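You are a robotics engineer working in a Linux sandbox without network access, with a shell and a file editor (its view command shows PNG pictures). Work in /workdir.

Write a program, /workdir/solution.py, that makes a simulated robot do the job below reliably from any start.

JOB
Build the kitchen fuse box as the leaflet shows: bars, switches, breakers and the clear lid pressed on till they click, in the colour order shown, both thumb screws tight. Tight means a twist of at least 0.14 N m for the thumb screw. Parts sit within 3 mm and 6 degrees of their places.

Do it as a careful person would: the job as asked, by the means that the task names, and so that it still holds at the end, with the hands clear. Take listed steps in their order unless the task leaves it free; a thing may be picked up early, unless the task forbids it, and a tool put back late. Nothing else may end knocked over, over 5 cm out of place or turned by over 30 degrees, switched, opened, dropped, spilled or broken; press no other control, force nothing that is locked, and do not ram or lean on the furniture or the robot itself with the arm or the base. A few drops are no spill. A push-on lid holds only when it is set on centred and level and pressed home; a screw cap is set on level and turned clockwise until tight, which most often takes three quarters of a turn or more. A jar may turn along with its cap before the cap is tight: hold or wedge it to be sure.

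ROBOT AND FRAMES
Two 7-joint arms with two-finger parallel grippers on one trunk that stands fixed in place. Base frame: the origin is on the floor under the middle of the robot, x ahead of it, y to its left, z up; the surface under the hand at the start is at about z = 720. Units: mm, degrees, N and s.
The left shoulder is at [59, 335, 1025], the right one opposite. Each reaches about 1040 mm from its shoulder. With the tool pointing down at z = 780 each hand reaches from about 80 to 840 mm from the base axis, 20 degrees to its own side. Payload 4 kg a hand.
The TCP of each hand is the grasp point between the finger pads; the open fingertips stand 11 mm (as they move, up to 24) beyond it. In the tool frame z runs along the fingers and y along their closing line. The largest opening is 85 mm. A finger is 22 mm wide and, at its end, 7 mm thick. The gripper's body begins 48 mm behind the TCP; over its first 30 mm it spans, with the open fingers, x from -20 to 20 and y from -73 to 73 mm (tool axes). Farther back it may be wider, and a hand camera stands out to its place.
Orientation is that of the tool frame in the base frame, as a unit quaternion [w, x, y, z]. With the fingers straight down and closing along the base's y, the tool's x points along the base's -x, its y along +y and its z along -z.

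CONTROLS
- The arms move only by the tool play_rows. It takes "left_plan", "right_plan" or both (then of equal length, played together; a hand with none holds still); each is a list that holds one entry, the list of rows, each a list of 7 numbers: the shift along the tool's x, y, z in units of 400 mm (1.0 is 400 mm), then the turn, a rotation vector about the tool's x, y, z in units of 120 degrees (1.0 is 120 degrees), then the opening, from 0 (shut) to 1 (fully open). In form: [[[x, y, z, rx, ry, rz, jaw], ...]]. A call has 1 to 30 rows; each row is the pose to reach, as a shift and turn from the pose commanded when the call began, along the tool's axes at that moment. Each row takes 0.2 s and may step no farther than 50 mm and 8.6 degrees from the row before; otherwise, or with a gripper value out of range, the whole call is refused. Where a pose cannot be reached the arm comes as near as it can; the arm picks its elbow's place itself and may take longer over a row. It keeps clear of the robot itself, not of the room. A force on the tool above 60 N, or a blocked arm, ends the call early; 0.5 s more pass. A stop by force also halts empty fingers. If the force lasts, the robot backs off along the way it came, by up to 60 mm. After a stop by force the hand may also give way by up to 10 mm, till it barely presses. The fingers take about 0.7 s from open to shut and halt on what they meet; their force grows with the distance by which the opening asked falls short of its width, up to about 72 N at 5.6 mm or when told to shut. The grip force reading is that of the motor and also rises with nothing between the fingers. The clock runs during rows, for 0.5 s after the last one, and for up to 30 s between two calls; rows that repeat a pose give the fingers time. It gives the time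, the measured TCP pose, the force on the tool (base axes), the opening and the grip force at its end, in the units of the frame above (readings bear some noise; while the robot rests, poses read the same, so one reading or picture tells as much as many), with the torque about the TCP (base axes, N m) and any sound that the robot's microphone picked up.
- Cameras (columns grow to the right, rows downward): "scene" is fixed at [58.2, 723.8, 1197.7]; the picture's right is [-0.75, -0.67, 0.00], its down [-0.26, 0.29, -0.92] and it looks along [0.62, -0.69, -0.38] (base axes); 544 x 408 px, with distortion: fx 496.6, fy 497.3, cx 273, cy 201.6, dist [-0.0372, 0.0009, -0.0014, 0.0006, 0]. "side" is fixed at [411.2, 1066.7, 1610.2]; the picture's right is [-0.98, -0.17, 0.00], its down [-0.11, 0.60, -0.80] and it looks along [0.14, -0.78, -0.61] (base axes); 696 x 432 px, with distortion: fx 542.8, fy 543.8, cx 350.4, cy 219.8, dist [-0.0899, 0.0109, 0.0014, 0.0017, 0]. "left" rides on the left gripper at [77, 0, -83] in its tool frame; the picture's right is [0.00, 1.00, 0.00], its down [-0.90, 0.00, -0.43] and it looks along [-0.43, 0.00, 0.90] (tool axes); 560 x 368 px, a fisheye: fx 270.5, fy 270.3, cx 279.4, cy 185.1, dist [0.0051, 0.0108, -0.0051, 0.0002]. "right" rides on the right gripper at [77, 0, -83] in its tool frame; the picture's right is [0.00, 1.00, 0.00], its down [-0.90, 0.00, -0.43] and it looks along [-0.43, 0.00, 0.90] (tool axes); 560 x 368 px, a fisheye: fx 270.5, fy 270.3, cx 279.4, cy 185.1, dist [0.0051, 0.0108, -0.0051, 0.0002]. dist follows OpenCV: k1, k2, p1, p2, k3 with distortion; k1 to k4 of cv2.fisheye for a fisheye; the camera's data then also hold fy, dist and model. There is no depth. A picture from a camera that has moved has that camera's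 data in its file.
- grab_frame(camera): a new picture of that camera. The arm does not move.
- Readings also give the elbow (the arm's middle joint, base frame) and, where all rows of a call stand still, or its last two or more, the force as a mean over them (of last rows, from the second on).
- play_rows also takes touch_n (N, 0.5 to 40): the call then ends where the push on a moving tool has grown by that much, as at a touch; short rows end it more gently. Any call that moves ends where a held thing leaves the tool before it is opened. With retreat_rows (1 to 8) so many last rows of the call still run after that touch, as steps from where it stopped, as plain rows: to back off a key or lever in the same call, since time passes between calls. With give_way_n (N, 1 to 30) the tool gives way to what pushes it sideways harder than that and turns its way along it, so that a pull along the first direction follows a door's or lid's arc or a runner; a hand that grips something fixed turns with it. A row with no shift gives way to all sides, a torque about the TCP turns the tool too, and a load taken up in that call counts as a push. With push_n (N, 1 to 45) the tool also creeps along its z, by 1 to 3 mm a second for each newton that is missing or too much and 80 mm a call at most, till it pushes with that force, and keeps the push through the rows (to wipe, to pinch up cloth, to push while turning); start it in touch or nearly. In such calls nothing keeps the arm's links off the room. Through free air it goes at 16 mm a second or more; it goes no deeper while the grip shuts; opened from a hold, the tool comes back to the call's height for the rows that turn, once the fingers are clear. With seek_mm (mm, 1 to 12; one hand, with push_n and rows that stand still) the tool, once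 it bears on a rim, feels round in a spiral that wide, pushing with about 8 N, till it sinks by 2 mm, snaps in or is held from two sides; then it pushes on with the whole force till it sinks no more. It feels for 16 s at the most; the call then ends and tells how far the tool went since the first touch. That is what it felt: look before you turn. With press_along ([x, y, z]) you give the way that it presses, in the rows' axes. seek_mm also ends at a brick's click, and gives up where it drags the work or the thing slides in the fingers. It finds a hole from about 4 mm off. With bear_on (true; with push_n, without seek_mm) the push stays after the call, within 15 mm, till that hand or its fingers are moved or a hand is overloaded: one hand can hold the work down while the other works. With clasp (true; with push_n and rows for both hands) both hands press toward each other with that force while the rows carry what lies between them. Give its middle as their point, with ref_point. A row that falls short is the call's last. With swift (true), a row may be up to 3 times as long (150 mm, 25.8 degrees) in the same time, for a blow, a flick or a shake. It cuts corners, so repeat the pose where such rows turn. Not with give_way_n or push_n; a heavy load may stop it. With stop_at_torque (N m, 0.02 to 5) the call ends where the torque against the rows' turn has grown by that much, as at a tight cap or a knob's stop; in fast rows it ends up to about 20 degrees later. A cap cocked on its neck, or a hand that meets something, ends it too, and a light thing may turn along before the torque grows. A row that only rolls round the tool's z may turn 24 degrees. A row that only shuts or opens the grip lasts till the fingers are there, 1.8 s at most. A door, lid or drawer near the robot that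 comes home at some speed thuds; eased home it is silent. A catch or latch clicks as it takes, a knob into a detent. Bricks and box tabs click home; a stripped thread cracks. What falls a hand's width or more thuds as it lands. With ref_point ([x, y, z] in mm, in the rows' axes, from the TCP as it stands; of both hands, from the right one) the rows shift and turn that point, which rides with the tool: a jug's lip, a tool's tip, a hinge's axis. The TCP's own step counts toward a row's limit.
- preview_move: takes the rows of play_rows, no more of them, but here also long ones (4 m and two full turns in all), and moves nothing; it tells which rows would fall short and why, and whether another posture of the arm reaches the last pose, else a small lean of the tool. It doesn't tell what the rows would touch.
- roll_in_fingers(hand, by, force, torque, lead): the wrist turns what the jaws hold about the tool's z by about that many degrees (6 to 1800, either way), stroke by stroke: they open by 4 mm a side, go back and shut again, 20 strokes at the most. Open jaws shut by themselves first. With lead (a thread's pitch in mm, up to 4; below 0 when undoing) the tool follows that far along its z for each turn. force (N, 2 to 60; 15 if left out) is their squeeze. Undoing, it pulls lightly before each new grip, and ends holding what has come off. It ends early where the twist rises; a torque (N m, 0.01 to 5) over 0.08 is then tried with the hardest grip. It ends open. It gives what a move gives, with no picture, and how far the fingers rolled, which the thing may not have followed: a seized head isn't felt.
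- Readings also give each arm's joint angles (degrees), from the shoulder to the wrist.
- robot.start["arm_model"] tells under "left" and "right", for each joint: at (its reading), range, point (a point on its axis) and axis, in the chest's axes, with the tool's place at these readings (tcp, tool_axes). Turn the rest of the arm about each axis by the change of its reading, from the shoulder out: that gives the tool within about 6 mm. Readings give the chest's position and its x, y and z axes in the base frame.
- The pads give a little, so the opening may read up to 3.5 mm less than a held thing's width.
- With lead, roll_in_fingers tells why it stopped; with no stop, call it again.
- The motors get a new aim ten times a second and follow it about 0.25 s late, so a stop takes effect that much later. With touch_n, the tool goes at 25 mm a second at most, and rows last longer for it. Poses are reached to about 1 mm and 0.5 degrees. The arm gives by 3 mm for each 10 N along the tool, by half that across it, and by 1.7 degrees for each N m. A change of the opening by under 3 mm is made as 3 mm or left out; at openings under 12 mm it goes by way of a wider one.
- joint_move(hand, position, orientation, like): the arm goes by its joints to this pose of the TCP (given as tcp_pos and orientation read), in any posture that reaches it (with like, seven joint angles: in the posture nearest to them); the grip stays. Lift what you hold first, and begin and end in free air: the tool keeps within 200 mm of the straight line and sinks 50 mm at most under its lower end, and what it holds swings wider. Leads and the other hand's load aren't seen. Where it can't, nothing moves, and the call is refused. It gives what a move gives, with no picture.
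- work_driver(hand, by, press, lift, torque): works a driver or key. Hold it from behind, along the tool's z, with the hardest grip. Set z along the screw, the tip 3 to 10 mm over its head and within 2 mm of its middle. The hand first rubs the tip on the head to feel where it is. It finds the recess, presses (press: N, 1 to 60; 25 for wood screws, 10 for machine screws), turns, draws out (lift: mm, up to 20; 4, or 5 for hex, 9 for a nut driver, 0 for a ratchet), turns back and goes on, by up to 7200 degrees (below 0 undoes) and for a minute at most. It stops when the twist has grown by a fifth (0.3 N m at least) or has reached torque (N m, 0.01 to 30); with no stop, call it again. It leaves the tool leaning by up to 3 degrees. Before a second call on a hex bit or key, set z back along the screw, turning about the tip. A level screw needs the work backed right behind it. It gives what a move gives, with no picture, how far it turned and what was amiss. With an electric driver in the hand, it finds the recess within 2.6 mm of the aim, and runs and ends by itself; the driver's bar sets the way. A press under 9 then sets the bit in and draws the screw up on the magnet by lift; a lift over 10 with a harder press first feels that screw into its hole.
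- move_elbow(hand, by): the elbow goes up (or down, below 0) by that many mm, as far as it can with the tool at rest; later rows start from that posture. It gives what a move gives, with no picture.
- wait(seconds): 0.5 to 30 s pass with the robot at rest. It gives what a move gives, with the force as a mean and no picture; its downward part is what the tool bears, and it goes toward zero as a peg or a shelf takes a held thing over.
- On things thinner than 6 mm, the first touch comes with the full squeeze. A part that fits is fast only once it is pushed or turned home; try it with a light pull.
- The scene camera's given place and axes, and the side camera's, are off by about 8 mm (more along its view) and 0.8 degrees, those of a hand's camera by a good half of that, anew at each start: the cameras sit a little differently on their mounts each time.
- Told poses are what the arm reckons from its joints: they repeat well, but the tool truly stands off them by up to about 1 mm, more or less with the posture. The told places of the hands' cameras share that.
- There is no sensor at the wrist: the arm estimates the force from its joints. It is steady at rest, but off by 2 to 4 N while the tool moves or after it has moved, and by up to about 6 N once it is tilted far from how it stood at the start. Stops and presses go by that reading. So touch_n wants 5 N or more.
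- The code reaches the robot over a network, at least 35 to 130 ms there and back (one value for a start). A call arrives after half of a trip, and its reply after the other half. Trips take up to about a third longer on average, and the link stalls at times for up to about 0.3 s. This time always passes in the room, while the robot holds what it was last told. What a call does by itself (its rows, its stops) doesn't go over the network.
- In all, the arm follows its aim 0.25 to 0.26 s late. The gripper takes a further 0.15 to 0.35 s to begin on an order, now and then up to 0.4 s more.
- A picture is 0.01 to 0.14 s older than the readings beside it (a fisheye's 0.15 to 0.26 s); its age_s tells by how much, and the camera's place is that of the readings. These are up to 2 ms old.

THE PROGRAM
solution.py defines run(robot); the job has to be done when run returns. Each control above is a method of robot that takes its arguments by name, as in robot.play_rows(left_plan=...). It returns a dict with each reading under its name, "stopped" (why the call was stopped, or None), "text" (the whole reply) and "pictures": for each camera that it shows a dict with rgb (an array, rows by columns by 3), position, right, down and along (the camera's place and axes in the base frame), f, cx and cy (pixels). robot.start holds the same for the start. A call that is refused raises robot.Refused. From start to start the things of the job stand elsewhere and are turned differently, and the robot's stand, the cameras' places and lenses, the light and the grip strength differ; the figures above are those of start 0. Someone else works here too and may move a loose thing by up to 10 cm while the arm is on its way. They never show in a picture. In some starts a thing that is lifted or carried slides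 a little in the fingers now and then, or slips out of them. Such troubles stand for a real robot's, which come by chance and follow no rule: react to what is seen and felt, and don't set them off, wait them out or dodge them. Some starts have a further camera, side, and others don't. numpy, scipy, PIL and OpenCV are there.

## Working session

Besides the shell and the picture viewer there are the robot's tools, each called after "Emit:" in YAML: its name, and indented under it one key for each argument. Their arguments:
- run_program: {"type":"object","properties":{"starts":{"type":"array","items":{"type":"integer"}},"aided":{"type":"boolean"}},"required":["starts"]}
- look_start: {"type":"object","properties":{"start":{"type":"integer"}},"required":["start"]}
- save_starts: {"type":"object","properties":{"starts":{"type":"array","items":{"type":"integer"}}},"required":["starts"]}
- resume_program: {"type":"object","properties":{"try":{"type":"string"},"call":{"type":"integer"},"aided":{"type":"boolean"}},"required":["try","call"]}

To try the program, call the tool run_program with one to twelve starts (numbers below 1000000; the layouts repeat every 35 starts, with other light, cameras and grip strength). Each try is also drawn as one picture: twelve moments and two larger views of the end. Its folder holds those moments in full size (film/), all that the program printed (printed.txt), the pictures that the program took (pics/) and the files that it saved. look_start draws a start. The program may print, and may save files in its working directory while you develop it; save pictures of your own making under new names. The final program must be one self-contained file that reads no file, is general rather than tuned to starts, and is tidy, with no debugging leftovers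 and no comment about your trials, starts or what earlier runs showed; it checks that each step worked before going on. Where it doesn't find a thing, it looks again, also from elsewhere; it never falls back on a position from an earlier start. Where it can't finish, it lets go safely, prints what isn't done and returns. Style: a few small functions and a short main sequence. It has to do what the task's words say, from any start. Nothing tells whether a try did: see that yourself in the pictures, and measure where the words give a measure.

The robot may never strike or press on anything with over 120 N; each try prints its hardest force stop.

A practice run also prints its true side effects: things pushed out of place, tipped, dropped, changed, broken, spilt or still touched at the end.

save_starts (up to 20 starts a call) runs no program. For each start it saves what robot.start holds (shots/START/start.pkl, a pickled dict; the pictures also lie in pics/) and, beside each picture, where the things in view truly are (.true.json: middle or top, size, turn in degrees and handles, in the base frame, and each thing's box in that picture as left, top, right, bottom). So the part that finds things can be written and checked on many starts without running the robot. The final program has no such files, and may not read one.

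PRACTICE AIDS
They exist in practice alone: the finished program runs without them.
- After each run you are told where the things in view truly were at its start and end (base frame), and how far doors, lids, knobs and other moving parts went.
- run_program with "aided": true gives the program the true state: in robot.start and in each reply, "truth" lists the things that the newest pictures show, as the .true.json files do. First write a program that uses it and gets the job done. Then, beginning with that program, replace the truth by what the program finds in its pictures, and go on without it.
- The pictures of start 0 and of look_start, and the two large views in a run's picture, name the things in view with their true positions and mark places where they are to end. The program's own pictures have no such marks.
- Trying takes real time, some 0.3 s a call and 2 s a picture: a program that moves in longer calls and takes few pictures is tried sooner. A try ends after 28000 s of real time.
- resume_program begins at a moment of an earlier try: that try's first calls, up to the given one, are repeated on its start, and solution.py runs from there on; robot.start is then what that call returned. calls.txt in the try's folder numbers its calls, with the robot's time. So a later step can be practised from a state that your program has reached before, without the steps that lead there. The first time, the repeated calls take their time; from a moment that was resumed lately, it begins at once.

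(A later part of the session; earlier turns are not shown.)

```bash
cd /workdir; cat src/c_view.py src/d_kin.py src/e_arm.py
```

```text
# ---------------------------------------------------------------- pictures and model fits

FREE, LEVEL = (10, 10, 10, 10, 10, 10), (10, 10, 10, 0.05, 0.05, 10)
WOBBLE, STEADY = np.repeat([0.4, 0.1], 3), np.repeat([0.02, 0.005], 3)
TONES = np.array([[1, 0, 1 / 3], [-1, -1, 1 / 3], [0, 1, 1 / 3]])
CAMERA = shift(77, 0, -83) @ turn(Y, -25.5) @ turn(Z, 90)


class Mount:
    """The correction from a hand camera's told place to its true one, and the colour that it shows for white."""

    def __init__(self):
        self.error, self.white = SAME, np.array([142, 136, 127])


class View:
    """One picture of a hand camera."""

    def __init__(self, picture, mount, opening):
        self.rgb, self.mount, self.opening = picture['rgb'].astype(np.float32), mount, opening
        self.focal, self.centre = np.array([picture['f'], picture['fy']]), np.array([picture['cx'], picture['cy']])
        self.dist, self.told = np.array(picture['dist']), camera_pose(picture)
        self.tool = self.told @ inv(CAMERA)

    @property
    def pose(self):
        return self.told @ self.mount.error

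    @property
    def hand(self):
        return hand_shape(round(self.opening)), self.tool

    def project(self, points):
        pose = self.pose
        local = (points - pose[:3, 3]) @ pose[:3, :3]
        off_axis = np.hypot(local[..., 0], local[..., 1]) + 1e-6
        angle = np.arctan2(off_axis, local[..., 2])
        scale = angle * np.polyval([*self.dist[::-1], 1], angle * angle) / off_axis
        return local[..., :2] * scale[..., None] * self.focal + self.centre

    def tones(self, points):
        """Red against green, blue against green and lightness, as logarithms, where the points fall."""
        return np.log((sample(self.rgb, self.project(points)) + 4) / (self.mount.white + 4)) @ TONES

    def inside(self, pixels, margin=3):
        size = np.array(self.rgb.shape[1::-1])
        return (pixels > margin).all(-1) & (pixels < size - margin).all(-1) & (norm(pixels - self.centre) < 285 - margin)


def camera_pose(picture):
    pose = shift(picture['position'])
    pose[:3, :3] = Rotation.from_matrix(np.array([picture[k] for k in ('right', 'down', 'along')]).T).as_matrix()
    return pose


def sample(image, pixels):
    """Values of an image between its pixels."""
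    flat = np.zeros((pixels.size // 2000 + 1, 1000, 2), np.float32)
    flat.ravel()[:pixels.size] = pixels.ravel()
    values = cv2.remap(image, flat, None, cv2.INTER_LINEAR, borderMode=cv2.BORDER_REPLICATE)
    return values.reshape((-1,) + image.shape[2:])[:pixels.size // 2].reshape(pixels.shape[:-1] + image.shape[2:])


def unhidden(view, points, keep, things):
    """Those of the kept points that are in the picture and behind none of the things."""
    keep = np.flatnonzero(keep)
    keep = keep[view.inside(view.project(points[keep]))]
    for shape, pose in [*things, view.hand]:
        keep = keep[~shape.hides(pose, view.pose[:3, 3], points[keep])]
    return keep


def seen_edges(view, shape, pose, others):
    """Indices of the shape's edge points that the view shows."""
    points = carry(pose, shape.edge)
    sight = unit((view.pose[:3, 3] - points) @ pose[:3, :3])
    a, b = (sight * shape.edge_a).sum(1), (sight * shape.edge_b).sum(1)
    smooth = (shape.edge_a * shape.edge_b).sum(1) > 0.5
    return unhidden(view, points, np.where(smooth, a * b < 0, np.maximum(a, b) > 0), [(shape, pose), *others])


def trace(view, points, along, reach):
    """For points on model edges: pixels across to the picture's edge, its strength, and pixels per mm of shift."""
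    pixels = view.project(points)
    slopes = np.stack([view.project(points + 0.1 * axis) - pixels for axis in (X, Y, Z)], -1) * 10
    tangent = unit((slopes @ along[..., None])[..., 0])
    normal = tangent[:, ::-1] * (1, -1)
    offsets = np.arange(-np.ceil(1.6 * reach) - 1.5, np.ceil(1.6 * reach) + 1.6, 0.5)
    line = pixels[:, None] + offsets[:, None] * normal[:, None]
    profile = sum(sample(view.rgb, line + k * tangent[:, None]) for k in (-1.5, 0, 1.5)) / 3
    contrast = norm(profile[:, 2:] - profile[:, :-2]) / np.sqrt(profile[:, 1:-1].mean(-1) / 120 + 0.1)
    offsets, before, here, after = offsets[2:-2], contrast[:, :-2], contrast[:, 1:-1], contrast[:, 2:]
    merit = np.sqrt(here) * ((here >= before) & (here >= after)) * np.exp(-0.5 * (offsets / reach) ** 2)
    if reach < 1.5:
        across, lengthwise = (d @ pixels.T - (d * pixels).sum(1)[:, None] for d in (normal, tangent))
        rival = (np.abs(lengthwise) < 4) & (np.abs(tangent @ tangent.T) > 0.9) & (np.abs(across) > 0.7)
        for side in BOTH:
            merit *= side * offsets <= np.where(rival & (side * across > 0), side * across / 2, 99).min(1)[:, None]
    best = np.arange(len(points)), merit.argmax(1)
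    fine = (before - after)[best] / (2 * (before + after - 2 * here)[best] - 1e-6)
    strength = here[best] * (merit[best] > 0)
    return offsets[best[1]] + 0.5 * fine.clip(-1, 1), strength ** 2 / (strength ** 2 + 100), (normal[:, None] @ slopes)[:, 0]


def leverage(slopes, points, pivot):
    """Pixels that each point moves for a small twist in the pivot's frame."""
    return np.c_[slopes @ pivot[:3, :3], np.radians(np.cross(points - pivot[:3, 3], slopes)) @ pivot[:3, :3]]


def twisted(pose, pivot, step):
    return pivot @ twist(step) @ inv(pivot) @ pose


def strict_mean(shares, weights):
    """A mean that counts a share near zero heavily."""
    return float(np.exp(np.average(np.log(np.maximum(shares, 0) + 0.08), weights=weights + 1e-9)) - 0.08)


def fit(shape, guess, views, others=(), slack=FREE, pivot=None, reaches=(3, 2, 1.2, 0.8), wobble=WOBBLE, remount=0.0):
    """Lays the shape's edges on those in the pictures; returns its pose and the share of its edges that were met.

    slack is the guess's uncertainty in the pivot's frame and wobble that of each camera place.
    With remount, the error that all pictures of one camera share is put into its mount.
    """
    pivot, count = guess if pivot is None else pivot, len(views)
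    same = np.array([[a.mount is b.mount for a in views] for b in views], float)
    doubt = np.kron(same, np.diag(remount * np.repeat([25, 0.25], 3))) + np.kron(np.eye(count), np.diag(wobble ** 2))
    prior = block_diag(np.diag(1 / np.square(slack)), inv(doubt))
    steps, seen = np.zeros((count + 1, 6)), [None] * count
    for stage, reach in enumerate(reaches):
        pose, rows, gaps, strengths, groups = twisted(guess, pivot, steps[0]), [], [], [], []
        for k, view in enumerate(views):
            place = twisted(pose, view.pose, -steps[k + 1])
            if stage % 2 == 0:
                seen[k] = seen_edges(view, shape, place, others)
            if len(seen[k]) > 3:
                points = carry(place, shape.edge[seen[k]])
                gap, strength, slopes = trace(view, points, shape.edge_along[seen[k]] @ place[:3, :3].T, reach)
                row = np.zeros((len(points), count + 1, 6))
                row[:, 0], row[:, k + 1] = leverage(slopes, points, pivot), -leverage(slopes, points, view.pose)
                rows.append(row.reshape(len(points), -1)), gaps.append(gap), strengths.append(strength)
                groups.append(shape.edge_group[seen[k]])
        if not rows:
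            return guess, 0.0
        rows, gaps, strengths = np.vstack(rows), np.concatenate(gaps), np.concatenate(strengths)
        step = np.zeros(steps.size)
        for _ in range(4):
            weighted = rows.T * strengths / (1 + (2 * (gaps - rows @ step) / reach) ** 2) / reach
            step = np.linalg.solve(weighted @ rows + prior, weighted @ gaps - prior @ steps.ravel())
        steps += step.reshape(-1, 6)
    for mount in {view.mount for view in views} if remount else ():
        mount.error = mount.error @ twist(steps[1:][[view.mount is mount for view in views]].mean(0))
    groups, met = np.concatenate(groups), strengths * np.exp(-((gaps - rows @ step) / 0.8) ** 2)
    sizes = np.bincount(groups)
    return twisted(guess, pivot, steps[0]), strict_mean(np.bincount(groups, met) / sizes.clip(1), np.sqrt(sizes))


# ---------------------------------------------------------------- arm kinematics

UPPER_ARM, FOREARM, HAND = 420.8, 314.6, 309.5
LONGEST_SPAN = 731
SWIVELS = np.radians([0, 20, -20, 40, -40, 60, -60])[:, None]


def ball_angles(r):
    """The turns about z, y and z again that make up these rotations."""
    return np.stack([np.arctan2(r[..., 1, 2], r[..., 0, 2]), np.arccos(r[..., 2, 2].clip(-1, 1)), np.arctan2(r[..., 2, 1], -r[..., 2, 0])], -1)


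class Kinematics:
    """Shoulder, elbow and wrist as ball, hinge and ball: close enough to choose a posture."""

    def __init__(self, start, side):
        model = start['arm_model'][side]
        chest = shift(start['chest position'])
        chest[:3, :3] = np.array(start['chest axes']).T
        points = carry(chest, np.array(model['point']))
        self.shoulder = np.r_[points[0, :2], points[1, 2]]
        self.signs = np.array([-1, 1, 1, 1, 1, 1, 1] if side == 'left' else [1, 1, -1, 1, -1, 1, -1])
        self.limits = np.array(model['range']).T
        self.heading, self.flange = chest[:3, :3], np.eye(3)
        self.flange = self.orientation(np.array(model['at'])).T @ self.heading @ np.array(model['tool_axes']).T

    def orientation(self, joints):
        angles = joints * self.signs
        upper, bend, wrist = (Rotation.from_euler('ZYZ', part, degrees=True).as_matrix()
                              for part in (angles[..., :3], angles[..., 3:4] * Y, angles[..., 4:]))
        return self.heading @ upper @ bend @ wrist @ self.flange

    def line(self, tools):
        """From the shoulder to the wrist."""
        return tools[..., :3, 3] - HAND * tools[..., :3, 2] - self.shoulder

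    def within_reach(self, tools):
        """The poses, drawn in towards the shoulder where they are too far out."""
        line, tools = self.line(tools), tools.copy()
        tools[..., :3, 3] -= unit(line) * np.maximum(norm(line) - LONGEST_SPAN, 0)[..., None]
        return tools

    def postures(self, tools):
        """Joint angles for tool poses, with the elbow in several places, and how awkward each set is."""
        line = self.line(tools)[..., None, :]
        span, out = norm(line).clip(0, LONGEST_SPAN)[..., None], unit(line)
        level = unit(np.cross(Z, out))
        hinge = np.cos(SWIVELS) * level + np.sin(SWIVELS) * np.cross(out, level)
        along = (span ** 2 + UPPER_ARM ** 2 - FOREARM ** 2) / (2 * span)
        elbow = along * out + np.sqrt((UPPER_ARM ** 2 - along ** 2).clip(0)) * np.cross(out, hinge)
        upper, fore = (np.stack([np.cross(hinge, link), hinge, link], -1) for link in (unit(elbow), unit(span * out - elbow)))
        bend = np.arccos((upper[..., 2] * fore[..., 2]).sum(-1, keepdims=True))
        wrist = np.swapaxes(fore, -1, -2) @ tools[..., None, :3, :3] @ self.flange.T
        joints = np.degrees(np.concatenate([ball_angles(self.heading.T @ upper), bend, ball_angles(wrist)], -1)) * self.signs
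        spare = np.delete(np.minimum(joints - self.limits[0], self.limits[1] - joints), 3, -1).min(-1)
        cramped = (1 - spare / 35).clip(0) ** 2 + (1 - np.abs(joints[..., 5]) / 35).clip(0) ** 2
        return joints, 1.5 * SWIVELS.T[0] ** 2 + 6 * cramped + 100 * (spare < 5)


# ---------------------------------------------------------------- one arm

FULL_OPENING = 85
DOWN = turn(X, 180)


class Trouble(Exception):
    """A step did not go as planned."""


class Arm:
    """An arm with its gripper and its camera."""

    def __init__(self, robot, side):
        self.robot, self.side, self.kinematics = robot, side, Kinematics(robot.start, side)
        self.bias, self.mount = np.zeros(3), Mount()
        self.note(robot.start)
        self.jaw = min(self.width, FULL_OPENING)
        self.view(robot.start)

    def note(self, reply):
        """Takes in the readings of a reply."""
        position, quaternion, self.joints, self.force, self.torque, self.width = (
            np.array(reply[f'{self.side}_{name}'])
            for name in ('tcp_pos', 'orientation', 'joint angles', 'force', 'ft_torque', 'grip_width'))
        self.pose = shift(position - self.bias)
        self.pose[:3, :3] = Rotation.from_quat(np.roll(quaternion, -1)).as_matrix()
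        self.text, self.stopped = reply['text'], reply.get('stopped')

    def move(self, *goals, jaw=None, step=40, still=0, **options):
        """Goes straight from goal to goal, then rests for so many rows; tells whether nothing stopped it."""
        self.jaw = self.jaw if jaw is None else jaw
        path = [self.pose]
        for goal in goals:
            way = apart(goal, path[-1])
            count = int(max(norm(way[:3]) / step, norm(way[3:]) / 8)) + 1
            path += list(nudge(path[-1], way * np.arange(1, count + 1)[:, None] / count))
        path = np.array(path[1:] + path[-1:] * still)
        for first in range(0, len(path), 30):
            rows = untwist(inv(self.pose) @ path[first:first + 30]) / np.repeat([400, 120], 3)
            rows = np.c_[rows, np.full(len(rows), self.jaw / FULL_OPENING)]
            self.note(self.robot.play_rows(**{f'{self.side}_plan': [rows.tolist()]}, **options))
            if self.stopped or 'out of reach' in self.text:
                return False
        return True

    def swing(self, goal, *later):
        """Goes by the joints through free air, into a posture that also suits the later poses."""
        joints, awkward = map(np.array, zip(*map(self.kinematics.postures, (goal, *later))))
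        wraps = np.abs(np.diff(joints, axis=0)).max((0, 2), initial=0) > 180
        like = joints[0, (awkward.max(0) + 50 * wraps + np.abs(joints[0] - self.joints).max(1) / 200).argmin()]
        quaternion = np.roll(Rotation.from_matrix(goal[:3, :3]).as_quat(), 1)
        self.note(self.robot.joint_move(hand=self.side, position=(goal[:3, 3] + self.bias).tolist(), orientation=quaternion.tolist(), like=like.tolist()))

    def view(self, reply):
        """The reply's picture; its camera place shows by how much the position readings are off."""
        view = View(reply['pictures'][self.side], self.mount, float(self.width))
        self.bias = self.bias + self.pose[:3, 3] - view.tool[:3, 3]
        self.pose[:3, 3] = view.tool[:3, 3]
        return view

    def look(self):
        return self.view(self.robot.grab_frame(camera=self.side))
```

```bash
cd /workdir; cat src/f_bench.py
```

```text
# ---------------------------------------------------------------- the bench and what is on it

TABLE, TABLE_EDGE = 720, 460
MAT_TOP = TABLE + MAT_THICKNESS
AREA_LOW, AREA_SIZE = np.array([400, -800]), (700, 1600)
BENCH_LOW, BENCH_HIGH = np.array([450, -750]), np.array([1050, 650])


class Thing:
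    """Something on the bench.

    twins counts the turns about its z after which it is the same; ups are the sides that it may have on top, odd_ups unlikely ones.
    """

    def __init__(self, name, shape, pose=None, twins=1, ups=(Z,), odd_ups=()):
        self.name, self.shape, self.ups, self.odd_ups = name, shape, ups, odd_ups
        self.twins, self.pose = np.array([turn(Z, k * 360 / twins) for k in range(twins)]), None
        if pose is not None:
            self.place(pose)

    def place(self, pose):
        self.pose, self.relief = pose, relief(self.shape, pose)

    @property
    def middle(self):
        return middle_of(self.shape, self.pose)[:3, 3]

    def resting(self, up):
        """Its pose with that side on top, lying on the origin."""
        axis = np.cross(up, Z)
        pose = turn(unit(axis) if axis.any() else X, np.degrees(np.arccos(up[2]))) @ shift(-self.shape.centre)
        return shift(0, 0, -carry(pose, self.shape.corners)[:, 2].min()) @ pose


def middle_of(shape, pose):
    return pose @ shift(shape.centre)


def relief(shape, pose):
    """The cells of the height map that a shape covers, and its height over each."""
    corners = carry(pose, shape.corners)[:, :2] - AREA_LOW
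    low, high = (np.clip(c, 0, AREA_SIZE).astype(int) for c in (corners.min(0), corners.max(0) + 2))
    tops, slopes = np.zeros(high - low, np.float32), 1 / (pose[2, :3] + 1e-9)
    for block, own in zip(shape.blocks, corners.reshape(-1, 8, 2)):
        first, last = (np.clip(c, low, high).astype(int) for c in (own.min(0), own.max(0) + 2))
        cells = np.stack(np.mgrid[first[0]:last[0], first[1]:last[1]], -1) + AREA_LOW
        local = (cells - pose[:2, 3]) @ pose[:2, :3] - pose[2, 3] * pose[2, :3] - block.mid
        reach = (block.half + 0.3) * np.abs(slopes)
        enter, leave = (-local * slopes - reach).max(-1), (-local * slopes + reach).min(-1)
        met = enter < leave
        if block.round and abs(pose[2, 2]) > 0.99:
            met &= norm(local[..., :2] + leave[..., None] * pose[2, :2]) < block.half[0]
        patch = tops[tuple(map(slice, first - low, last - low))]
        np.maximum(patch, leave * met, out=patch)
    return tuple(map(slice, low, high)), tops


def height_map(things, margin=0):
    """How high the things stand over each square millimetre, widened by a margin."""
    heights = np.full(AREA_SIZE, TABLE, np.float32)
    for cells, tops in (thing.relief for thing in things):
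        np.maximum(heights[cells], tops, out=heights[cells])
    return cv2.dilate(heights, cv2.getStructuringElement(cv2.MORPH_ELLIPSE, (2 * margin + 1,) * 2))


def height_at(heights, points):
    cells = np.clip(points[..., :2] - AREA_LOW + 0.5, 0, np.array(AREA_SIZE) - 1).astype(int)
    return heights[cells[..., 0], cells[..., 1]]


def solids(things):
    return [(thing.shape, thing.pose) for thing in things]


# ---------------------------------------------------------------- finding things by colour and outline

HUES = {'red': (-4, 0.3), 'cloth': (-46, 0.42), 'orange': (-50, 0.4), 'brass': (-72, 0.38), 'yellow': (-84, 0.38),
        'green': (-141, 0.3), 'blue': (122, 0.18), 'purple': (61, 0.2)}
SHADES = {'white': (-0.65, 9), 'grey': (-0.95, 0.7), 'steel': (-1.2, 9), 'dark': (-9, -0.25)}
CELL, LEVELS = 3, 12 * np.arange(8)
LATTICE = np.array(list(itertools.product((-1, 0, 1), repeat=3)))
SEARCH_STEPS = np.r_[np.zeros((1, 6)), np.eye(6), -np.eye(6)]


def likeness(colour, tones):
    """How like the colour the tones are, from -1 to 1."""
    red, blue, light = np.moveaxis(tones, -1, 0)
    depth = np.hypot(red, blue)
    if colour == 'clear':
        return np.clip(blue * 12 + 1.6, -1, 1)
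    if colour == 'metal':
        pale = (depth < 0.3) & (red > -0.05) & (light > -0.25)
        return np.maximum(likeness('brass', tones), pale * 1.7 - 1)
    if colour in HUES:
        hue, least = HUES[colour]
        off = (np.degrees(np.arctan2(blue, red)) - hue + 180) % 360 - 180
        return 2 / (1 + (off / 18) ** 4) / (1 + (least / (depth + 1e-3)) ** 6) - 1
    low, high = SHADES[colour]
    neutral = 1 / (1 + (depth / (0.105 + 0.08 * np.maximum(-0.7 - light, 0))) ** 6)
    return 2 * neutral * np.clip(np.minimum(light - low, high - light) * 4 + 0.5, 0, 1) - 1


def probes(shape, pose, eye):
    """For each colour: points that should show it, with weights above zero, and points beside them that should not."""
    eye, groups = carry(inv(pose), eye[None])[0], []
    facing = (unit(eye - shape.face) * shape.face_out).sum(1) * ~shape.hides(SAME, eye, shape.face)
    outward = unit(shape.edge_a + shape.edge_b) * shape.step
    edge_seen = ~shape.hides(SAME, eye, shape.edge)
    for colour, piece in shape.pieces.items():
        inside = np.flatnonzero((shape.face_colour == colour) & (facing > 0.25))
        beside = np.flatnonzero((shape.edge_colour == colour) & edge_seen)
        beside = beside[~piece.hides(SAME, eye, 2 * shape.edge[beside] + 0.8 * outward[beside] - eye)]
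        if colour != 'mark' and len(inside) and len(beside):
            share = facing[inside].sum() ** 0.3
            inside, beside = inside[::len(inside) // 50 + 1], beside[::len(beside) // 50 + 1]
            weights = np.r_[facing[inside] / facing[inside].sum(), np.full(len(beside), -1 / len(beside))]
            groups.append((colour, np.r_[shape.face[inside], (shape.edge + outward)[beside]], weights * share))
    total = sum(np.abs(weights).sum() for _, _, weights in groups)
    return [(colour, points, weights / total) for colour, points, weights in groups]


def silhouettes(view, others):
    """A mask of the pixels that show the other things or the hand."""
    mask = np.zeros(view.rgb.shape[:2], np.uint8)
    for shape, pose in [*others, view.hand]:
        for block in shape.blocks:
            outline = view.project(carry(pose, block.mid + block.half * LATTICE))
            cv2.fillConvexPoly(mask, cv2.convexHull(outline.round().astype(np.int32)), 1)
    return cv2.dilate(mask, np.ones((3, 3)))


class Scan:
    """The bench from above: at several heights, what the pictures most nearly overhead show that is not yet known."""

    def __init__(self, views, known, low, high):
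        points = np.stack(np.meshgrid(LEVELS, *map(np.arange, low, high, (CELL, CELL)), indexing='ij'), -1)[..., [1, 2, 0]].astype(np.float32)
        self.heights = height_map(known)
        points[..., 2] += np.minimum(height_at(self.heights, points), MAT_TOP)
        self.floor, flat = points[0], points.reshape(-1, 3)
        steep = np.array([unit(view.pose[:3, 3].astype(np.float32) - flat)[:, 2] for view in views])
        for view, own in zip(views, steep):
            near = np.flatnonzero(own > 0.7)
            pixels = view.project(flat[near])
            own[near] += view.inside(pixels) & (sample(silhouettes(view, solids(known[1:])), pixels) == 0)
        tones = np.full((3, *flat.shape), np.nan, np.float32)
        for rank, chosen in enumerate(np.argsort(-steep, 0)[:3]):
            for index, view in enumerate(views):
                seen = (chosen == index) & (steep[index] > 1)
                tones[rank, seen] = view.tones(flat[seen])
        self.tones, self.layers = tones.reshape(3, *points.shape), {}

    def layer(self, colour, depth):
        """How well so many pictures agree on this colour at each spot and height."""
        if (colour, depth) not in self.layers:
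            like = likeness(colour, self.tones[:depth])
            mean = np.nansum(like, 0) / np.isfinite(like).sum(0).clip(1)
            self.layers[colour, depth] = np.nan_to_num((mean + np.fmin.reduce(like)) / 2, nan=-1).astype(np.float32)
        return self.layers[colour, depth]

    def spots(self, shape, rest, depth, count):
        """The places and headings at which the top view of a resting shape fits best."""
        pad, size = int(norm(shape.high - shape.low) / CELL), self.floor.shape[:2]
        groups = [(np.pad(self.layer(colour, depth), ((0,), (pad,), (pad,)), 'edge'), points, weights)
                  for colour, points, weights in probes(shape, rest, 900 * Z)]
        best, best_yaw = np.full(size, -1.0), np.zeros(size)
        for yaw in range(0, 360, 12):
            score = np.zeros(size, np.float32)
            for layer, points, weights in groups:
                cells = np.round((carry(turn(Z, yaw) @ rest, points) - Z) / (CELL, CELL, 12)).astype(int) + (pad, pad, 0)
                for (i, j, k), weight in zip(cells, weights):
                    cv2.scaleAdd(layer[min(max(k, 0), len(LEVELS) - 1), i:i + size[0], j:j + size[1]], weight, score, score)
            best_yaw[score > best], best = yaw, np.maximum(best, score)
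        peaks = sorted(map(tuple, np.argwhere((best == cv2.dilate(best, np.ones((9, 9)))) & (best > 0.12))), key=lambda cell: -best[cell])
        spots = (shift(self.floor[cell]) @ turn(Z, best_yaw[cell]) for cell in peaks)
        return list(itertools.islice((spot for spot in spots if rests_on(self.heights, shape, spot @ rest, 0.45)), count))

    def guesses(self, thing, ups, count, mix):
        """Likely poses of a thing; with mix, each spot is tried with every side on top."""
        rests, found = [thing.resting(up) for up in ups], []
        for rest, depth in itertools.product(rests, (1, 3)):
            for spot, other in itertools.product(self.spots(thing.shape, rest, depth, count), rests if mix else [rest]):
                if all(np.abs(apart(spot @ other, pose) / (5, 5, 5, 15, 15, 15)).max() > 1 for pose in found):
                    found.append(spot @ other)
        return found


def colour_tests(shape, pose, views, others):
    """The probes that each picture shows of a shape near this pose; those beside it must not fall on the others."""
    tests = []
    for view in views:
        eye = view.pose[:3, 3]
        for colour, points, weights in probes(shape, pose, eye):
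            seen = unhidden(view, eye + (carry(pose, points) - eye) * np.where(weights < 0, 1.6, 1)[:, None], weights != 0, others)
            tests.append((view, colour, points[seen], weights[seen]))
    return tests


def colour_scores(tests, poses):
    """For each test, how well the colours in its picture fit the poses."""
    return np.array([likeness(colour, view.tones(carry(poses, points))) @ weights for view, colour, points, weights in tests])


def colour_mark(tests, pose):
    """From 0 to 1: how well each of the colours fits."""
    if not tests:
        return 0.0
    colours = np.unique([colour for _, colour, *_ in tests], return_inverse=True)[1]
    totals = np.bincount(colours, [np.abs(weights).sum() for *_, weights in tests])
    return strict_mean(np.bincount(colours, colour_scores(tests, pose)) / (totals + 0.05), totals)


def settle(shape, pose, views, others, sizes, freedom=np.ones(6)):
    """Shifts and turns a guess about its middle until the colours fit no better."""
    scale = freedom * np.repeat([1, 100 / norm(shape.high - shape.low)], 3)
    for size in sizes:
        tests = colour_tests(shape, pose, views, others)
        for _ in range(8 if tests else 0):
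            middle = middle_of(shape, pose)
            gains = colour_scores(tests, nudge(middle, SEARCH_STEPS * scale * size) @ shift(-shape.centre)).sum(0)
            steps = np.r_[SEARCH_STEPS[[0, gains.argmax()]], [unit(np.maximum(gains - gains[0], 0) @ SEARCH_STEPS) * k for k in (0.7, 1.4)]]
            poses = nudge(middle, steps * scale * size) @ shift(-shape.centre)
            best = colour_scores(tests, poses).sum(0).argmax()
            pose = poses[best]
            if best == 0:
                break
    return pose


def nearest_views(views, point, count=5):
    """The pictures that show a spot from closest by."""
    clear = [view for view in views if len(unhidden(view, point[None], [True], []))]
    return sorted(clear, key=lambda view: norm(view.pose[:3, 3] - point) / unit(view.pose[:3, 3] - point)[2])[:count]


def neighbours(shape, pose, others):
    """Those of the others that stand close enough to hide part of a shape."""
    middle, size = middle_of(shape, pose)[None, :3, 3], norm(shape.high - shape.low) / 2
    return [(other, place) for other, place in others
            if norm((np.abs(carry(inv(place), middle)[0] - other.centre) - (other.high - other.low) / 2).clip(0)) < size + 50]


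def refine(shape, guess, views, others):
    """The pose near a guess that fits colours and edges best, and a mark from 0 to 1 for that fit."""
    views, others = nearest_views(views, middle_of(shape, guess)[:3, 3]), neighbours(shape, guess, others)
    pose = settle(shape, guess, views, others, (5, 2.5))
    if colour_mark(colour_tests(shape, pose, views, others), pose) < 0.12:
        return pose, 0.0
    pose, support = fit(shape, pose, views, others, pivot=middle_of(shape, pose), reaches=(3, 2, 1.5, 1.2, 0.8))
    return pose, abs(support * colour_mark(colour_tests(shape, pose, views, others), pose)) ** 0.5


def rests_on(heights, shape, pose, sunk=0.2):
    """Whether a shape at this pose lies on the bench, and neither floats nor sticks in something else."""
    points = carry(pose, shape.face)
    below = height_at(heights, points)
    return (np.mean(points[:, 2] < below - 5) < sunk and np.mean(points[:, 2] < np.minimum(below, MAT_TOP) - 7) < sunk / 4
            and (points[:, 2] - below).min() < 8 and points[:, 0].mean() > TABLE_EDGE + 11)


def reversed_pose(shape, pose):
    """The pose turned half round about the vertical through its middle."""
    return nudge(middle_of(shape, pose), 180 * np.eye(6)[5]) @ shift(-shape.centre)


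def standing(shape, pose, mark):
    """The rank of a fit: shapes of several colours prove more than plain ones, and things seldom lean or stand on their heads."""
    lean = np.degrees(np.arccos(np.abs(pose[2, :3]).max().clip(0, 1)))
    return mark + 0.06 * len(shape.pieces) - 0.004 * np.clip(lean - 8, 0, 30) - 0.08 * (pose[2, 2] < -0.7)


def find(things, views, known, low=BENCH_LOW, high=BENCH_HIGH):
    """Places those of the things that the pictures show, the best fits first."""
    known = list(known)
    for stage, least in enumerate((0.53, 0.42, 0.33)):
        missing, fits = [thing for thing in things if thing.pose is None], []
        scan = missing and Scan(views, known, low, high)
        for shape, thing in {thing.shape: thing for thing in missing}.items():
            count = 1 + stage + sum(other.shape is shape for other in missing)
            for guess in scan.guesses(thing, thing.ups + thing.odd_ups * (stage == 2), count, stage > 0):
                pose, mark = refine(shape, guess, views, solids(known[1:]))
                fits.append((shape, pose, mark))
                if mark > 0.3 and (len(thing.twins) == 1 or pose[2, 2] < 0.8):
                    fits.append((shape, *refine(shape, reversed_pose(shape, pose), views, solids(known[1:]))))
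        for shape, pose, mark in sorted(fits, key=lambda found: -standing(*found)):
            thing = next((thing for thing in missing if thing.shape is shape and thing.pose is None), None)
            if thing and mark > least and rests_on(height_map(known), shape, pose):
                thing.place(pose)
                thing.mark = mark
                known.append(thing)


def find_leaflet(views, box, others):
    """The pose of the leaflet, which leans back on its stand behind the box."""
    grid = np.array([(x, y, -MAT_THICKNESS, 0, 0, yaw) for x in range(110, 260, 15) for y in range(-200, 201, 20) for yaw in range(-25, 26, 5)])
    poses = box @ twist(grid) @ turn(Y, 30)
    pose, views = poses[len(poses) // 2], nearest_views(views, carry(box, 200 * X[None])[0])
    for _ in range(2):
        pose = poses[colour_scores(colour_tests(LEAFLET, pose, views, others), poses).sum(0).argmax()]
    return fit(LEAFLET, settle(LEAFLET, pose, views, others, (8, 4, 2), np.array([1, 1, 0, 0, 0, 1])), views, others, slack=(5, 5, 1, 0.3, 1, 3))


def find_heaps(scan):
    """Cuboids round the heaps of cloth."""
    mask = cv2.morphologyEx(np.uint8(scan.layer('cloth', 3)[0] > -0.05), cv2.MORPH_OPEN, np.ones((5, 5)))
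    for j, i, wide, long, area in cv2.connectedComponentsWithStats(mask)[2][1:]:
        if area * CELL ** 2 > 8000:
            blocks = [Block('', long * CELL - 2 * inset, wide * CELL - 2 * inset, (0, top)) for inset, top in ((0, 70), (25, 125))]
            yield Thing('cloth', Shape(blocks, 0), shift(*scan.floor[i + long // 2, j + wide // 2, :2], TABLE))
```

```bash
cd /workdir; cat src/h_plan.py src/i_kit.py; cat t21.py; cat t26.py
```

```text
# ---------------------------------------------------------------- choosing grasps

PLAY = 7
HOP_COST = 3.5
MARGINS = ((2, 4), (5, 12))
WRIST = [disc('', 0, 0, 43, (-150, -95)), disc('', 0, 0, 48, (-250, -150)), Block('', (45, 104), 46, (-125, -68))]
Grip = collections.namedtuple('Grip', 'tools costs width')
Hop = collections.namedtuple('Hop', 'arm start grasp width target cost')


def skin(blocks, step, sides=1):
    """Points over the faces of blocks, or with two sides only along their edges."""
    points = []
    for block in blocks:
        grid = np.array(list(itertools.product(*(np.linspace(-1, 1, int(2 * half / step) + 2) for half in block.half))))
        grid = grid[(np.abs(grid) == 1).sum(1) >= sides]
        if block.round:
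            grid[:, :2] /= norm(grid[:, :2]).clip(1)[:, None]
        points.append(block.mid + grid * block.half)
    return np.vstack(points).astype(np.float32)


@functools.cache
def hand_points(width):
    """Points on the fingers, wherever they are while they shut on this width, and points on the rest of the hand."""
    opening, tip = min(width + PLAY, FULL_OPENING), fingertip(width)
    pads, blocks = [Block('', 22, (s * width / 2, s * (opening / 2 + 7)), (tip - 37.5, tip)) for s in BOTH], hand_shape(opening).blocks
    rest, kept = np.r_[skin(blocks[4:], 15), skin(WRIST, 25)], []
    rest = rest[np.argsort(-norm(rest * (2, 1, 1) + 150 * Z))]
    while len(rest):
        kept.append(rest[0])
        rest = rest[norm(rest - rest[0]) > np.clip(-rest[0, 2] / 3, 9, 30)]
    return np.r_[skin(pads, 5.6, 2), skin(blocks[2:4], 8, 2)], np.array(kept)


def clear_of(shape, tools, width, axis=0 * X):
    """Indices of the tool poses at which the hand touches the shape at most on its faces across the axis."""
    keep = np.arange(len(tools))
    for points, (margin, _) in zip(hand_points(width), MARGINS):
        points = carry(tools[keep], points)
        for mid, half in zip(shape.mids, shape.halves + np.where(axis, -0.5, margin)):
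            clear = ~(np.abs(points - mid.astype(np.float32)) < half).all(-1).any(-1)
            keep, points = keep[clear], points[clear]
    return keep


def grip_across(axis, shape, block, sides=BOTH):
    """The tool poses, in a part's frame, at which the pads take one of its blocks; one side will do for a part with twins."""
    width, a, b, tips = 2 * block.half @ axis, np.roll(axis, 1), np.roll(axis, 2), []
    for side, angle in itertools.product(sides, range(0, 360, 15)):
        tip = shift(block.mid) @ turn(axis, angle)
        tip[:3, :3] = tip[:3, :3] @ np.array([side * a, side * axis, -b]).T
        steps = (spread(block.half @ way + 6, np.clip(block.half @ way / 3.5, 1.8, 12)) for way in (a, b))
        tips += [shift(u * a + v * b) @ tip for u, v in itertools.product(*steps)]
    face = np.array([block.mid + (u * a + v * b) * block.half for u, v in itertools.product(spread(1, 1 / 6), repeat=2)])
    local = carry(inv(tips), face)
    touched = (np.abs(local[..., 0]) < 10) & (np.abs(local[..., 2] + 18.75) < 18)
    share = (touched.mean(1) * max(1, 4 * (block.half @ a) * (block.half @ b) / 450)).clip(0, 1)
    lever = norm(touched @ face / touched.sum(1, keepdims=True).clip(1) - shape.centre)
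    tools, costs = np.float32(tips @ shift(0, 0, -fingertip(width)))[share > 0.16], (4 * (1 - share) ** 2 + lever / 40)[share > 0.16]
    keep = clear_of(shape, tools, width, axis)
    return Grip(tools[keep], costs[keep], width)


class Room:
    """The space that the things on the bench leave to the hands."""

    def __init__(self, arms, things):
        self.arms = arms
        self.maps = {margin: height_map(things, margin) for margin in (0, *np.ravel(MARGINS))}

    def costs(self, tools, width, rise=30):
        """For each arm, what speaks against each pose, come to from so far above: lean, stretch, posture and crowding."""
        flat = tools.reshape(-1, 4, 4).astype(np.float32)
        lines = np.array([arm.kinematics.line(flat) for arm in self.arms])
        spans, lean = np.maximum(norm(lines) + 4, norm(lines + rise * Z)), np.degrees(np.arccos(-flat[:, 2, 2].clip(-1, 1)))
        reached = (lean < 63) & (spans < LONGEST_SPAN) & (spans > 330)
        costs, keep = (lean / 45) ** 2 + ((spans - 695).clip(0) / 35) ** 2, np.flatnonzero(reached.any(0))
        for points, (least, ample) in zip(hand_points(width), MARGINS):
            points = carry(flat[keep], points)
            clear = (points[..., 2] - height_at(self.maps[least], points)).min(1) > 0.7 * least
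            keep, points = keep[clear], points[clear]
            costs[:, keep] += (1 - (points[..., 2] - height_at(self.maps[ample], points)).min(1) / ample).clip(0, 1)
        total = np.full(costs.shape, np.inf, np.float32)
        for index, arm in enumerate(self.arms):
            own = keep[reached[index, keep]]
            total[index, own] = costs[index, own] + arm.kinematics.postures(flat[own])[1].min(1) / 2
        return np.where(total < 40, total, np.inf).reshape(len(self.arms), *tools.shape[:-2])

    def holds(self, part, grips, pose, rise=30):
        """The costs of holding a part at a pose, by arm, twin and grasp."""
        return np.concatenate([self.costs(pose @ part.twins[:, None] @ grip.tools, grip.width, rise) for grip in grips], -1)

    def reaches(self, part):
        return np.isfinite(self.holds(part, part.grips, part.pose)).any()

    def pinches(self, part):
        """Grasps that meet a part askew: good enough to lift it out of a tight spot."""
        chance = np.random.default_rng(0)
        for grip in part.grips:
            index, width = chance.integers(len(grip.tools), size=80000), min(grip.width + 9, FULL_OPENING - PLAY)
            skews = chance.uniform(-1, 1, (len(index), 6)) * (1, 0, 1, 10, 8, 40)
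            tip = shift(0, 0, fingertip(grip.width) - 5)
            tools = np.float32(chance.choice(part.twins, len(index)) @ grip.tools[index] @ tip @ twist(skews) @ inv(tip))
            costs = grip.costs[index] + norm(skews[:, 3:] / (8, 99, 20))
            totals = self.costs(part.pose @ tools, width, 10).min(0) + costs
            best = totals.argsort()[:min(np.isfinite(totals).sum(), 2000)]
            best = best[clear_of(part.shape, tools[best], width)][:30]
            yield Grip(tools[best], costs[best], width)

    def rests(self, part):
        """Poses in which a part can be put down on free stretches of the mat."""
        heights, spots = self.maps[0], []
        free, airy = (cv2.distanceTransform(np.uint8(mask), cv2.DIST_L2, 5) for mask in (np.abs(heights - MAT_TOP) < 2, heights < MAT_TOP + 15))
        cells = np.argwhere(free[::4, ::4] > 20) * 4
        merit = np.minimum(airy[tuple(cells.T)], 90) + 2 * np.minimum(free[tuple(cells.T)], 45) - 0.2 * np.abs(cells[:, 0] - 200)
        while len(cells) and len(spots) < 6:
            spots.append(cells[merit.argmax()])
            far = norm(cells - spots[-1]) > 90
            cells, merit = cells[far], merit[far]
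        poses = [shift(*(spot + AREA_LOW), MAT_TOP) @ turn(Z, yaw) @ part.resting(up)
                 for spot, yaw, up in itertools.product(spots, range(0, 360, 30), part.steady_ups)]
        return [pose for pose in poses if height_at(free, carry(pose, part.shape.edge)).min() > 4]


def cheapest_hop(room, part, grips, targets, ends, rise=30):
    """The best grasp of a part, and the target to bring it to; ends are the costs at the targets, by arm, twin and grasp."""
    start = room.holds(part, grips, part.pose, rise) + np.concatenate([grip.costs for grip in grips])
    totals = start.min(1) + np.min(ends, (0, 2), initial=np.inf) if targets else np.array([])
    if not np.isfinite(totals).any():
        return None
    arm, grasp = np.unravel_index(totals.argmin(), totals.shape)
    target, twin = divmod(np.argmin([end[arm, :, grasp] for end in ends]), len(part.twins))
    tool, width = [(tool, grip.width) for grip in grips for tool in grip.tools][grasp]
    return Hop(room.arms[arm], part.pose @ part.twins[start[arm, :, grasp].argmin()], tool, width, targets[target] @ part.twins[twin], totals.min())


def hop_to_seat(room, part, seat):
    """The first move of the cheapest way to bring a part to its seat, with put-downs and new grasps where needed."""
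    quality = np.concatenate([grip.costs for grip in part.grips])
    targets = [shift(0, 0, height) @ seat for height in part.releases]
    ends = [1.5 * room.holds(part, part.grips, target, 50) + quality * part.snaps + height / 8 for target, height in zip(targets, part.releases)]
    hop = cheapest_hop(room, part, part.grips, targets, ends)
    if (hop and hop.cost < HOP_COST + 5) or not room.reaches(part) or not (rests := room.rests(part)):
        return hop
    stops, onward = np.array([room.holds(part, part.grips, rest) for rest in rests]), np.min(ends, (0, 2))
    for _ in range(3):
        later = stops + HOP_COST + (stops.min(2) + quality + onward).min((1, 2))[:, None, None, None]
        onward = np.minimum(onward, later.min((0, 2)))
    return cheapest_hop(room, part, part.grips, targets + rests, [*ends, *later])


def hop_aside(room, part, away_from):
    """A move that puts a part down in the open, well away from a spot, by a square grasp or else askew."""
    rests = room.rests(part)
    nearness = [4 * np.clip(1.5 - norm(middle_of(part.shape, rest)[:3, 3] - away_from) / 130, 0, 1) for rest in rests]
    grips = part.grips if room.reaches(part) else list(room.pinches(part))
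    return cheapest_hop(room, part, grips, rests, [room.holds(part, grips, rest) + near for rest, near in zip(rests, nearness)], 10)


# ---------------------------------------------------------------- the leaflet's steps

RAIL = (('main switch', 'red', 2), ('earth leakage switch', 'yellow', 2), ('purple breaker', 'purple', 1), ('blue breaker', 'blue', 1),
        ('black breaker', 'dark', 1), ('black breaker', 'dark', 1), ('orange breaker', 'orange', 1), ('green breaker', 'green', 1),
        ('blank module', 'grey', 1))


class Part(Thing):
    """A thing that goes into the box.

    seat is its place in the box, releases are the heights above that at which the fingers may let go,
    and entry is the height within which it is in its guides.
    """

    def __init__(self, name, shape, grips, seat, entry, snaps=False, releases=(0,), steady_ups=None, **symmetry):
        super().__init__(name, shape, **symmetry)
        self.grips, self.seat, self.entry, self.snaps, self.releases, self.fitted = grips, seat, entry, snaps, releases, False
        self.steady_ups = steady_ups or self.ups


def grommets():
    rubber = Block('', 10, 31.8, (0, 28.8))
    grips = [grip_across(X, GROMMET, rubber, [1]), grip_across(Y, GROMMET, rubber, [1]), grip_across(Z, GROMMET, rubber)]
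    return [Part('grommet', GROMMET, grips, shift(83.5, k * SLOT_PITCH, 10.6), 4, releases=(0, 4, 8, 12, 16), twins=2, ups=(Z, X), odd_ups=(Y,))
            for k in (1, 0, -1)]


def bars():
    shape, plastic = bar_shape('blue'), Block('', 14, 56, (0, 20))
    grips = [grip_across(X, shape, plastic, [1]), grip_across(Y, shape, plastic, [1]), grip_across(Z, shape, Block('', 10, 51.6, (0, 27)))]
    return [*(Part(f'{colour} bar', bar_shape(colour), grips, shift(56, y, 3), 4.5, True, twins=2, ups=(Z, X), odd_ups=(-Z,))
              for colour, y in (('blue', 42), ('green', -42))),
            Part('busbar', BUSBAR, [grip_across(X, BUSBAR, Block('', 12, 160, (2, 21.6)))], shift(-53, 1.5 * PITCH, 3), 5, True, odd_ups=(-X, -Z))]


@functools.cache
def module_grips(ways):
    shape, width = module_shape('red', ways), 18 * ways - 0.2
    return [grip_across(X, shape, Block('', 45, width, (49, 67))), grip_across(Y, shape, Block('', 45, width, (10, 67))),
            *(grip_across(axis, shape, Block('', (s * 23, s * 41), width, (0, 49))) for s in BOTH for axis in (Y, Z))]


def modules():
    """The switches, the breakers and the blank, from right to left."""
    start = -5.5 * PITCH
    for name, colour, ways in RAIL:
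        symmetry = dict(twins=2, ups=(Z, Y), odd_ups=(X,)) if colour == 'grey' else dict(ups=(Z, Y, -Y), odd_ups=(X, -X))
        yield Part(name, module_shape(colour, ways), module_grips(ways), shift(0, start + ways * PITCH / 2, 5.9), 3.2, True, **symmetry)
        start += ways * PITCH


def closures():
    knob = [grip_across(X, SCREW, Block('', 19.8, 6, (17, 30)), [1])]
    return [Part('cover', COVER, [grip_across(X, COVER, Block('', (40.5, 52.5), 109, (18.8, 33)))], shift(0, 0, 40.5), 4),
            *(Part('thumb screw', SCREW, knob, shift(*s * POST, 44.1), 4, releases=(4.7,), steady_ups=(X,), twins=24, ups=(Z, X), odd_ups=(-Z,))
              for s in (-1, 1)),
            Part('clear lid', LID, [grip_across(X, LID, Block('', 53, 212, (0, 28)), [1])], shift(0, 0, 60.5), 4, True, twins=2)]


def kit():
    """All parts in the order in which they go in."""
    return [*grommets(), *bars(), *modules(), *closures()]
exec(open('/workdir/dev.py').read())
class A: pass
def scene(s):
    box,poses=pickle.load(open(f'v/det{s}.pkl','rb')); st=pickle.load(open(f'shots/{s}/start.pkl','rb')); arms=[]
    for side in('left','right'):
        a=A(); a.side=side; a.kinematics=Kinematics(st,side); arms.append(a)
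    box=shift(box[0,3],box[1,3],732)
    fixed=[Thing('mat',MAT,box),Thing('base',BASE,box),Thing('leaflet',LEAFLET,poses[-2]),Thing('s',SURROUNDINGS,box)]
    for h,pose in pickle.load(open(f'v/heap{s}.pkl','rb')): fixed.append(Thing('c',Shape([Block('',2*h[0]-2*i,2*h[1]-2*i,(0,t)) for i,t in((0,70),(25,125))],0),pose))
    for p,pose in zip(PARTS,poses):
        p.pose=None; p.fitted=False
        if pose is not None: p.place(pose)
    return box,arms,fixed
PARTS=kit()
lean=lambda T:round(float(np.degrees(np.arccos(-T[2,2]))))
def desc(h): return f"{h.arm.side[0].upper()}w{h.width:.0f} {lean(h.start@h.grasp)}>{lean(h.target@h.grasp)}"
def roomof(arms,fixed,*skip): return Room(arms,fixed+[q for q in PARTS if q not in skip and q.pose is not None])
def next_hop(arms,fixed,box,p):
    room=roomof(arms,fixed,p); h=hop_to_seat(room,p,box@p.seat)
    if h: return p,h
    near=sorted((q for q in PARTS if q is not p and not q.fitted and q.pose is not None and norm(q.middle-p.middle)<170),key=lambda q:norm(q.middle-p.middle))
    if not room.reaches(p):
      for n,q in enumerate(near):
        if roomof(arms,fixed,p,*near[:n+1]).reaches(p):
            h=hop_aside(roomof(arms,fixed,q),q,p.middle)
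            if h: return q,h
    return p,hop_aside(room,p,p.middle)
if __name__=='__main__':
  for s in map(int,sys.argv[1:]):
    box,arms,fixed=scene(s); out=[]; t=time.time()
    for p in PARTS:
        if p.pose is None: out.append(p.name+' MISSING'); p.place(box@p.seat); continue
        if p.name=='cover':
            for q in PARTS[16:18]:
                if q.middle[0]>box[0,3]+85:
                    h=hop_aside(roomof(arms,fixed,q),q,box[:3,3]); out.append('FETCH '+(desc(h)+' %.1f'%h.cost if h else 'NONE'))
                    if h: q.place(h.target)
        hs=[]
        for k in range(7):
            q,h=next_hop(arms,fixed,box,p)
            if not h: hs.append('NONE'); break
            hs.append((q.name[:5]+':')*(q is not p)+desc(h)); q.place(h.target)
            if norm(q.pose[:2,3]-(box@q.seat)[:2,3])<1: break
        if len(hs)>3 or 'NONE' in hs or ':' in ''.join(hs) or (p.name=='cover' and len(hs)>1): out.append(f"{p.name[:7]} "+','.join(hs))
        p.place(box@p.seat); p.fitted=True
    print(s,'%.0fs'%(time.time()-t),' | '.join(out),flush=True)
exec(open('/workdir/t21.py').read().split("if __name__")[0])
rng=np.random.default_rng(0)
def contacts(q,tips):
    L=carry(np.float32(inv(tips)@q.pose),np.float32(np.r_[q.shape.edge,q.shape.face])); x,y,z=np.moveaxis(L,-1,0)
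    band=(np.abs(x)<12)&(z<1); core=(np.abs(x)<9.5)&(z<-1.5); out=[]
    for s in BOTH:
        e=np.where(band,s*y,-99).max(1); w=core&(s*y>e[:,None]-1); out.append((w[...,None]*L).sum(1)/w.sum(1)[:,None].clip(1)); out.append(w.any(1)); out.append(s*e)
    a,oa,ea,b,ob,eb=out; width=ea-eb; slant=norm((a-b)[:,[0,2]])/width.clip(1)
    return (ea+eb)/2,width,slant,oa&ob&(width>15)&(slant<.5)
for s in map(int,sys.argv[1:]):
  o=[]
  for idx in (0,15,16):
    box,arms,fixed=scene(s); q=[q for q in PARTS[16:18] if q.middle[0]>box[0,3]+85][0]
    for p in PARTS[:idx]: p.place(box@p.seat)
    th=fixed+[p for p in PARTS if p is not q and p.pose is not None]; c=carry(q.pose,np.array([[0,0,20]]))[0]; n=400000
    R=twist(np.c_[np.zeros((n,5)),rng.uniform(-50,50,n)])@twist(np.c_[np.zeros((n,3)),rng.uniform(-14,14,n),np.zeros((n,2))])@twist(np.c_[np.zeros((n,4)),rng.uniform(-40,-5,n),np.zeros(n)])@DOWN
    tips=shift(c)@R@twist(np.c_[rng.uniform(-13,13,n),np.zeros(n),rng.uniform(0,8,n),np.zeros((n,3))])
    sp=np.min([norm(a.kinematics.line(tips@shift(0,0,-23.5))) for a in arms],0); tips=tips[(sp<731)&(sp>700)]
    maps={m:height_map(th,m) for m in (1,2,3,5,7)}
    def clear(T,pts,m,v): P=carry(np.float32(T),pts); return (P[...,2]-height_at(maps[m],P)).min(1)>v
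    tips=tips[clear(tips@shift(0,0,-23.5),hand_points(26)[0],1,0)][:30000]
    mid,width,slant,ok=contacts(q,tips); tips,mid,width=tips[ok],mid[ok],width[ok]
    T=tips@twist(np.c_[0*mid,mid,0*mid-23.5,np.zeros((len(mid),3))]); res=np.zeros(4,int)
    for w in np.unique(np.ceil(width/3)*3):
        t=T[np.ceil(width/3)*3==w]; t=t[clear(t,hand_points(w)[0],1,.8)][:3000]
        dense=np.r_[skin(hand_shape(w+PLAY).blocks[4:],8,2),skin(WRIST,25)]
        for k,m in enumerate((1,3,5,7)): t=t[clear(t,dense,m,1)]; res[k]+=len(t)
    o.append(res.tolist())
  print(s,(c-box[:3,3]).round(),c[1].round(),q.pose[:2,2].round(1),o,flush=True)
```

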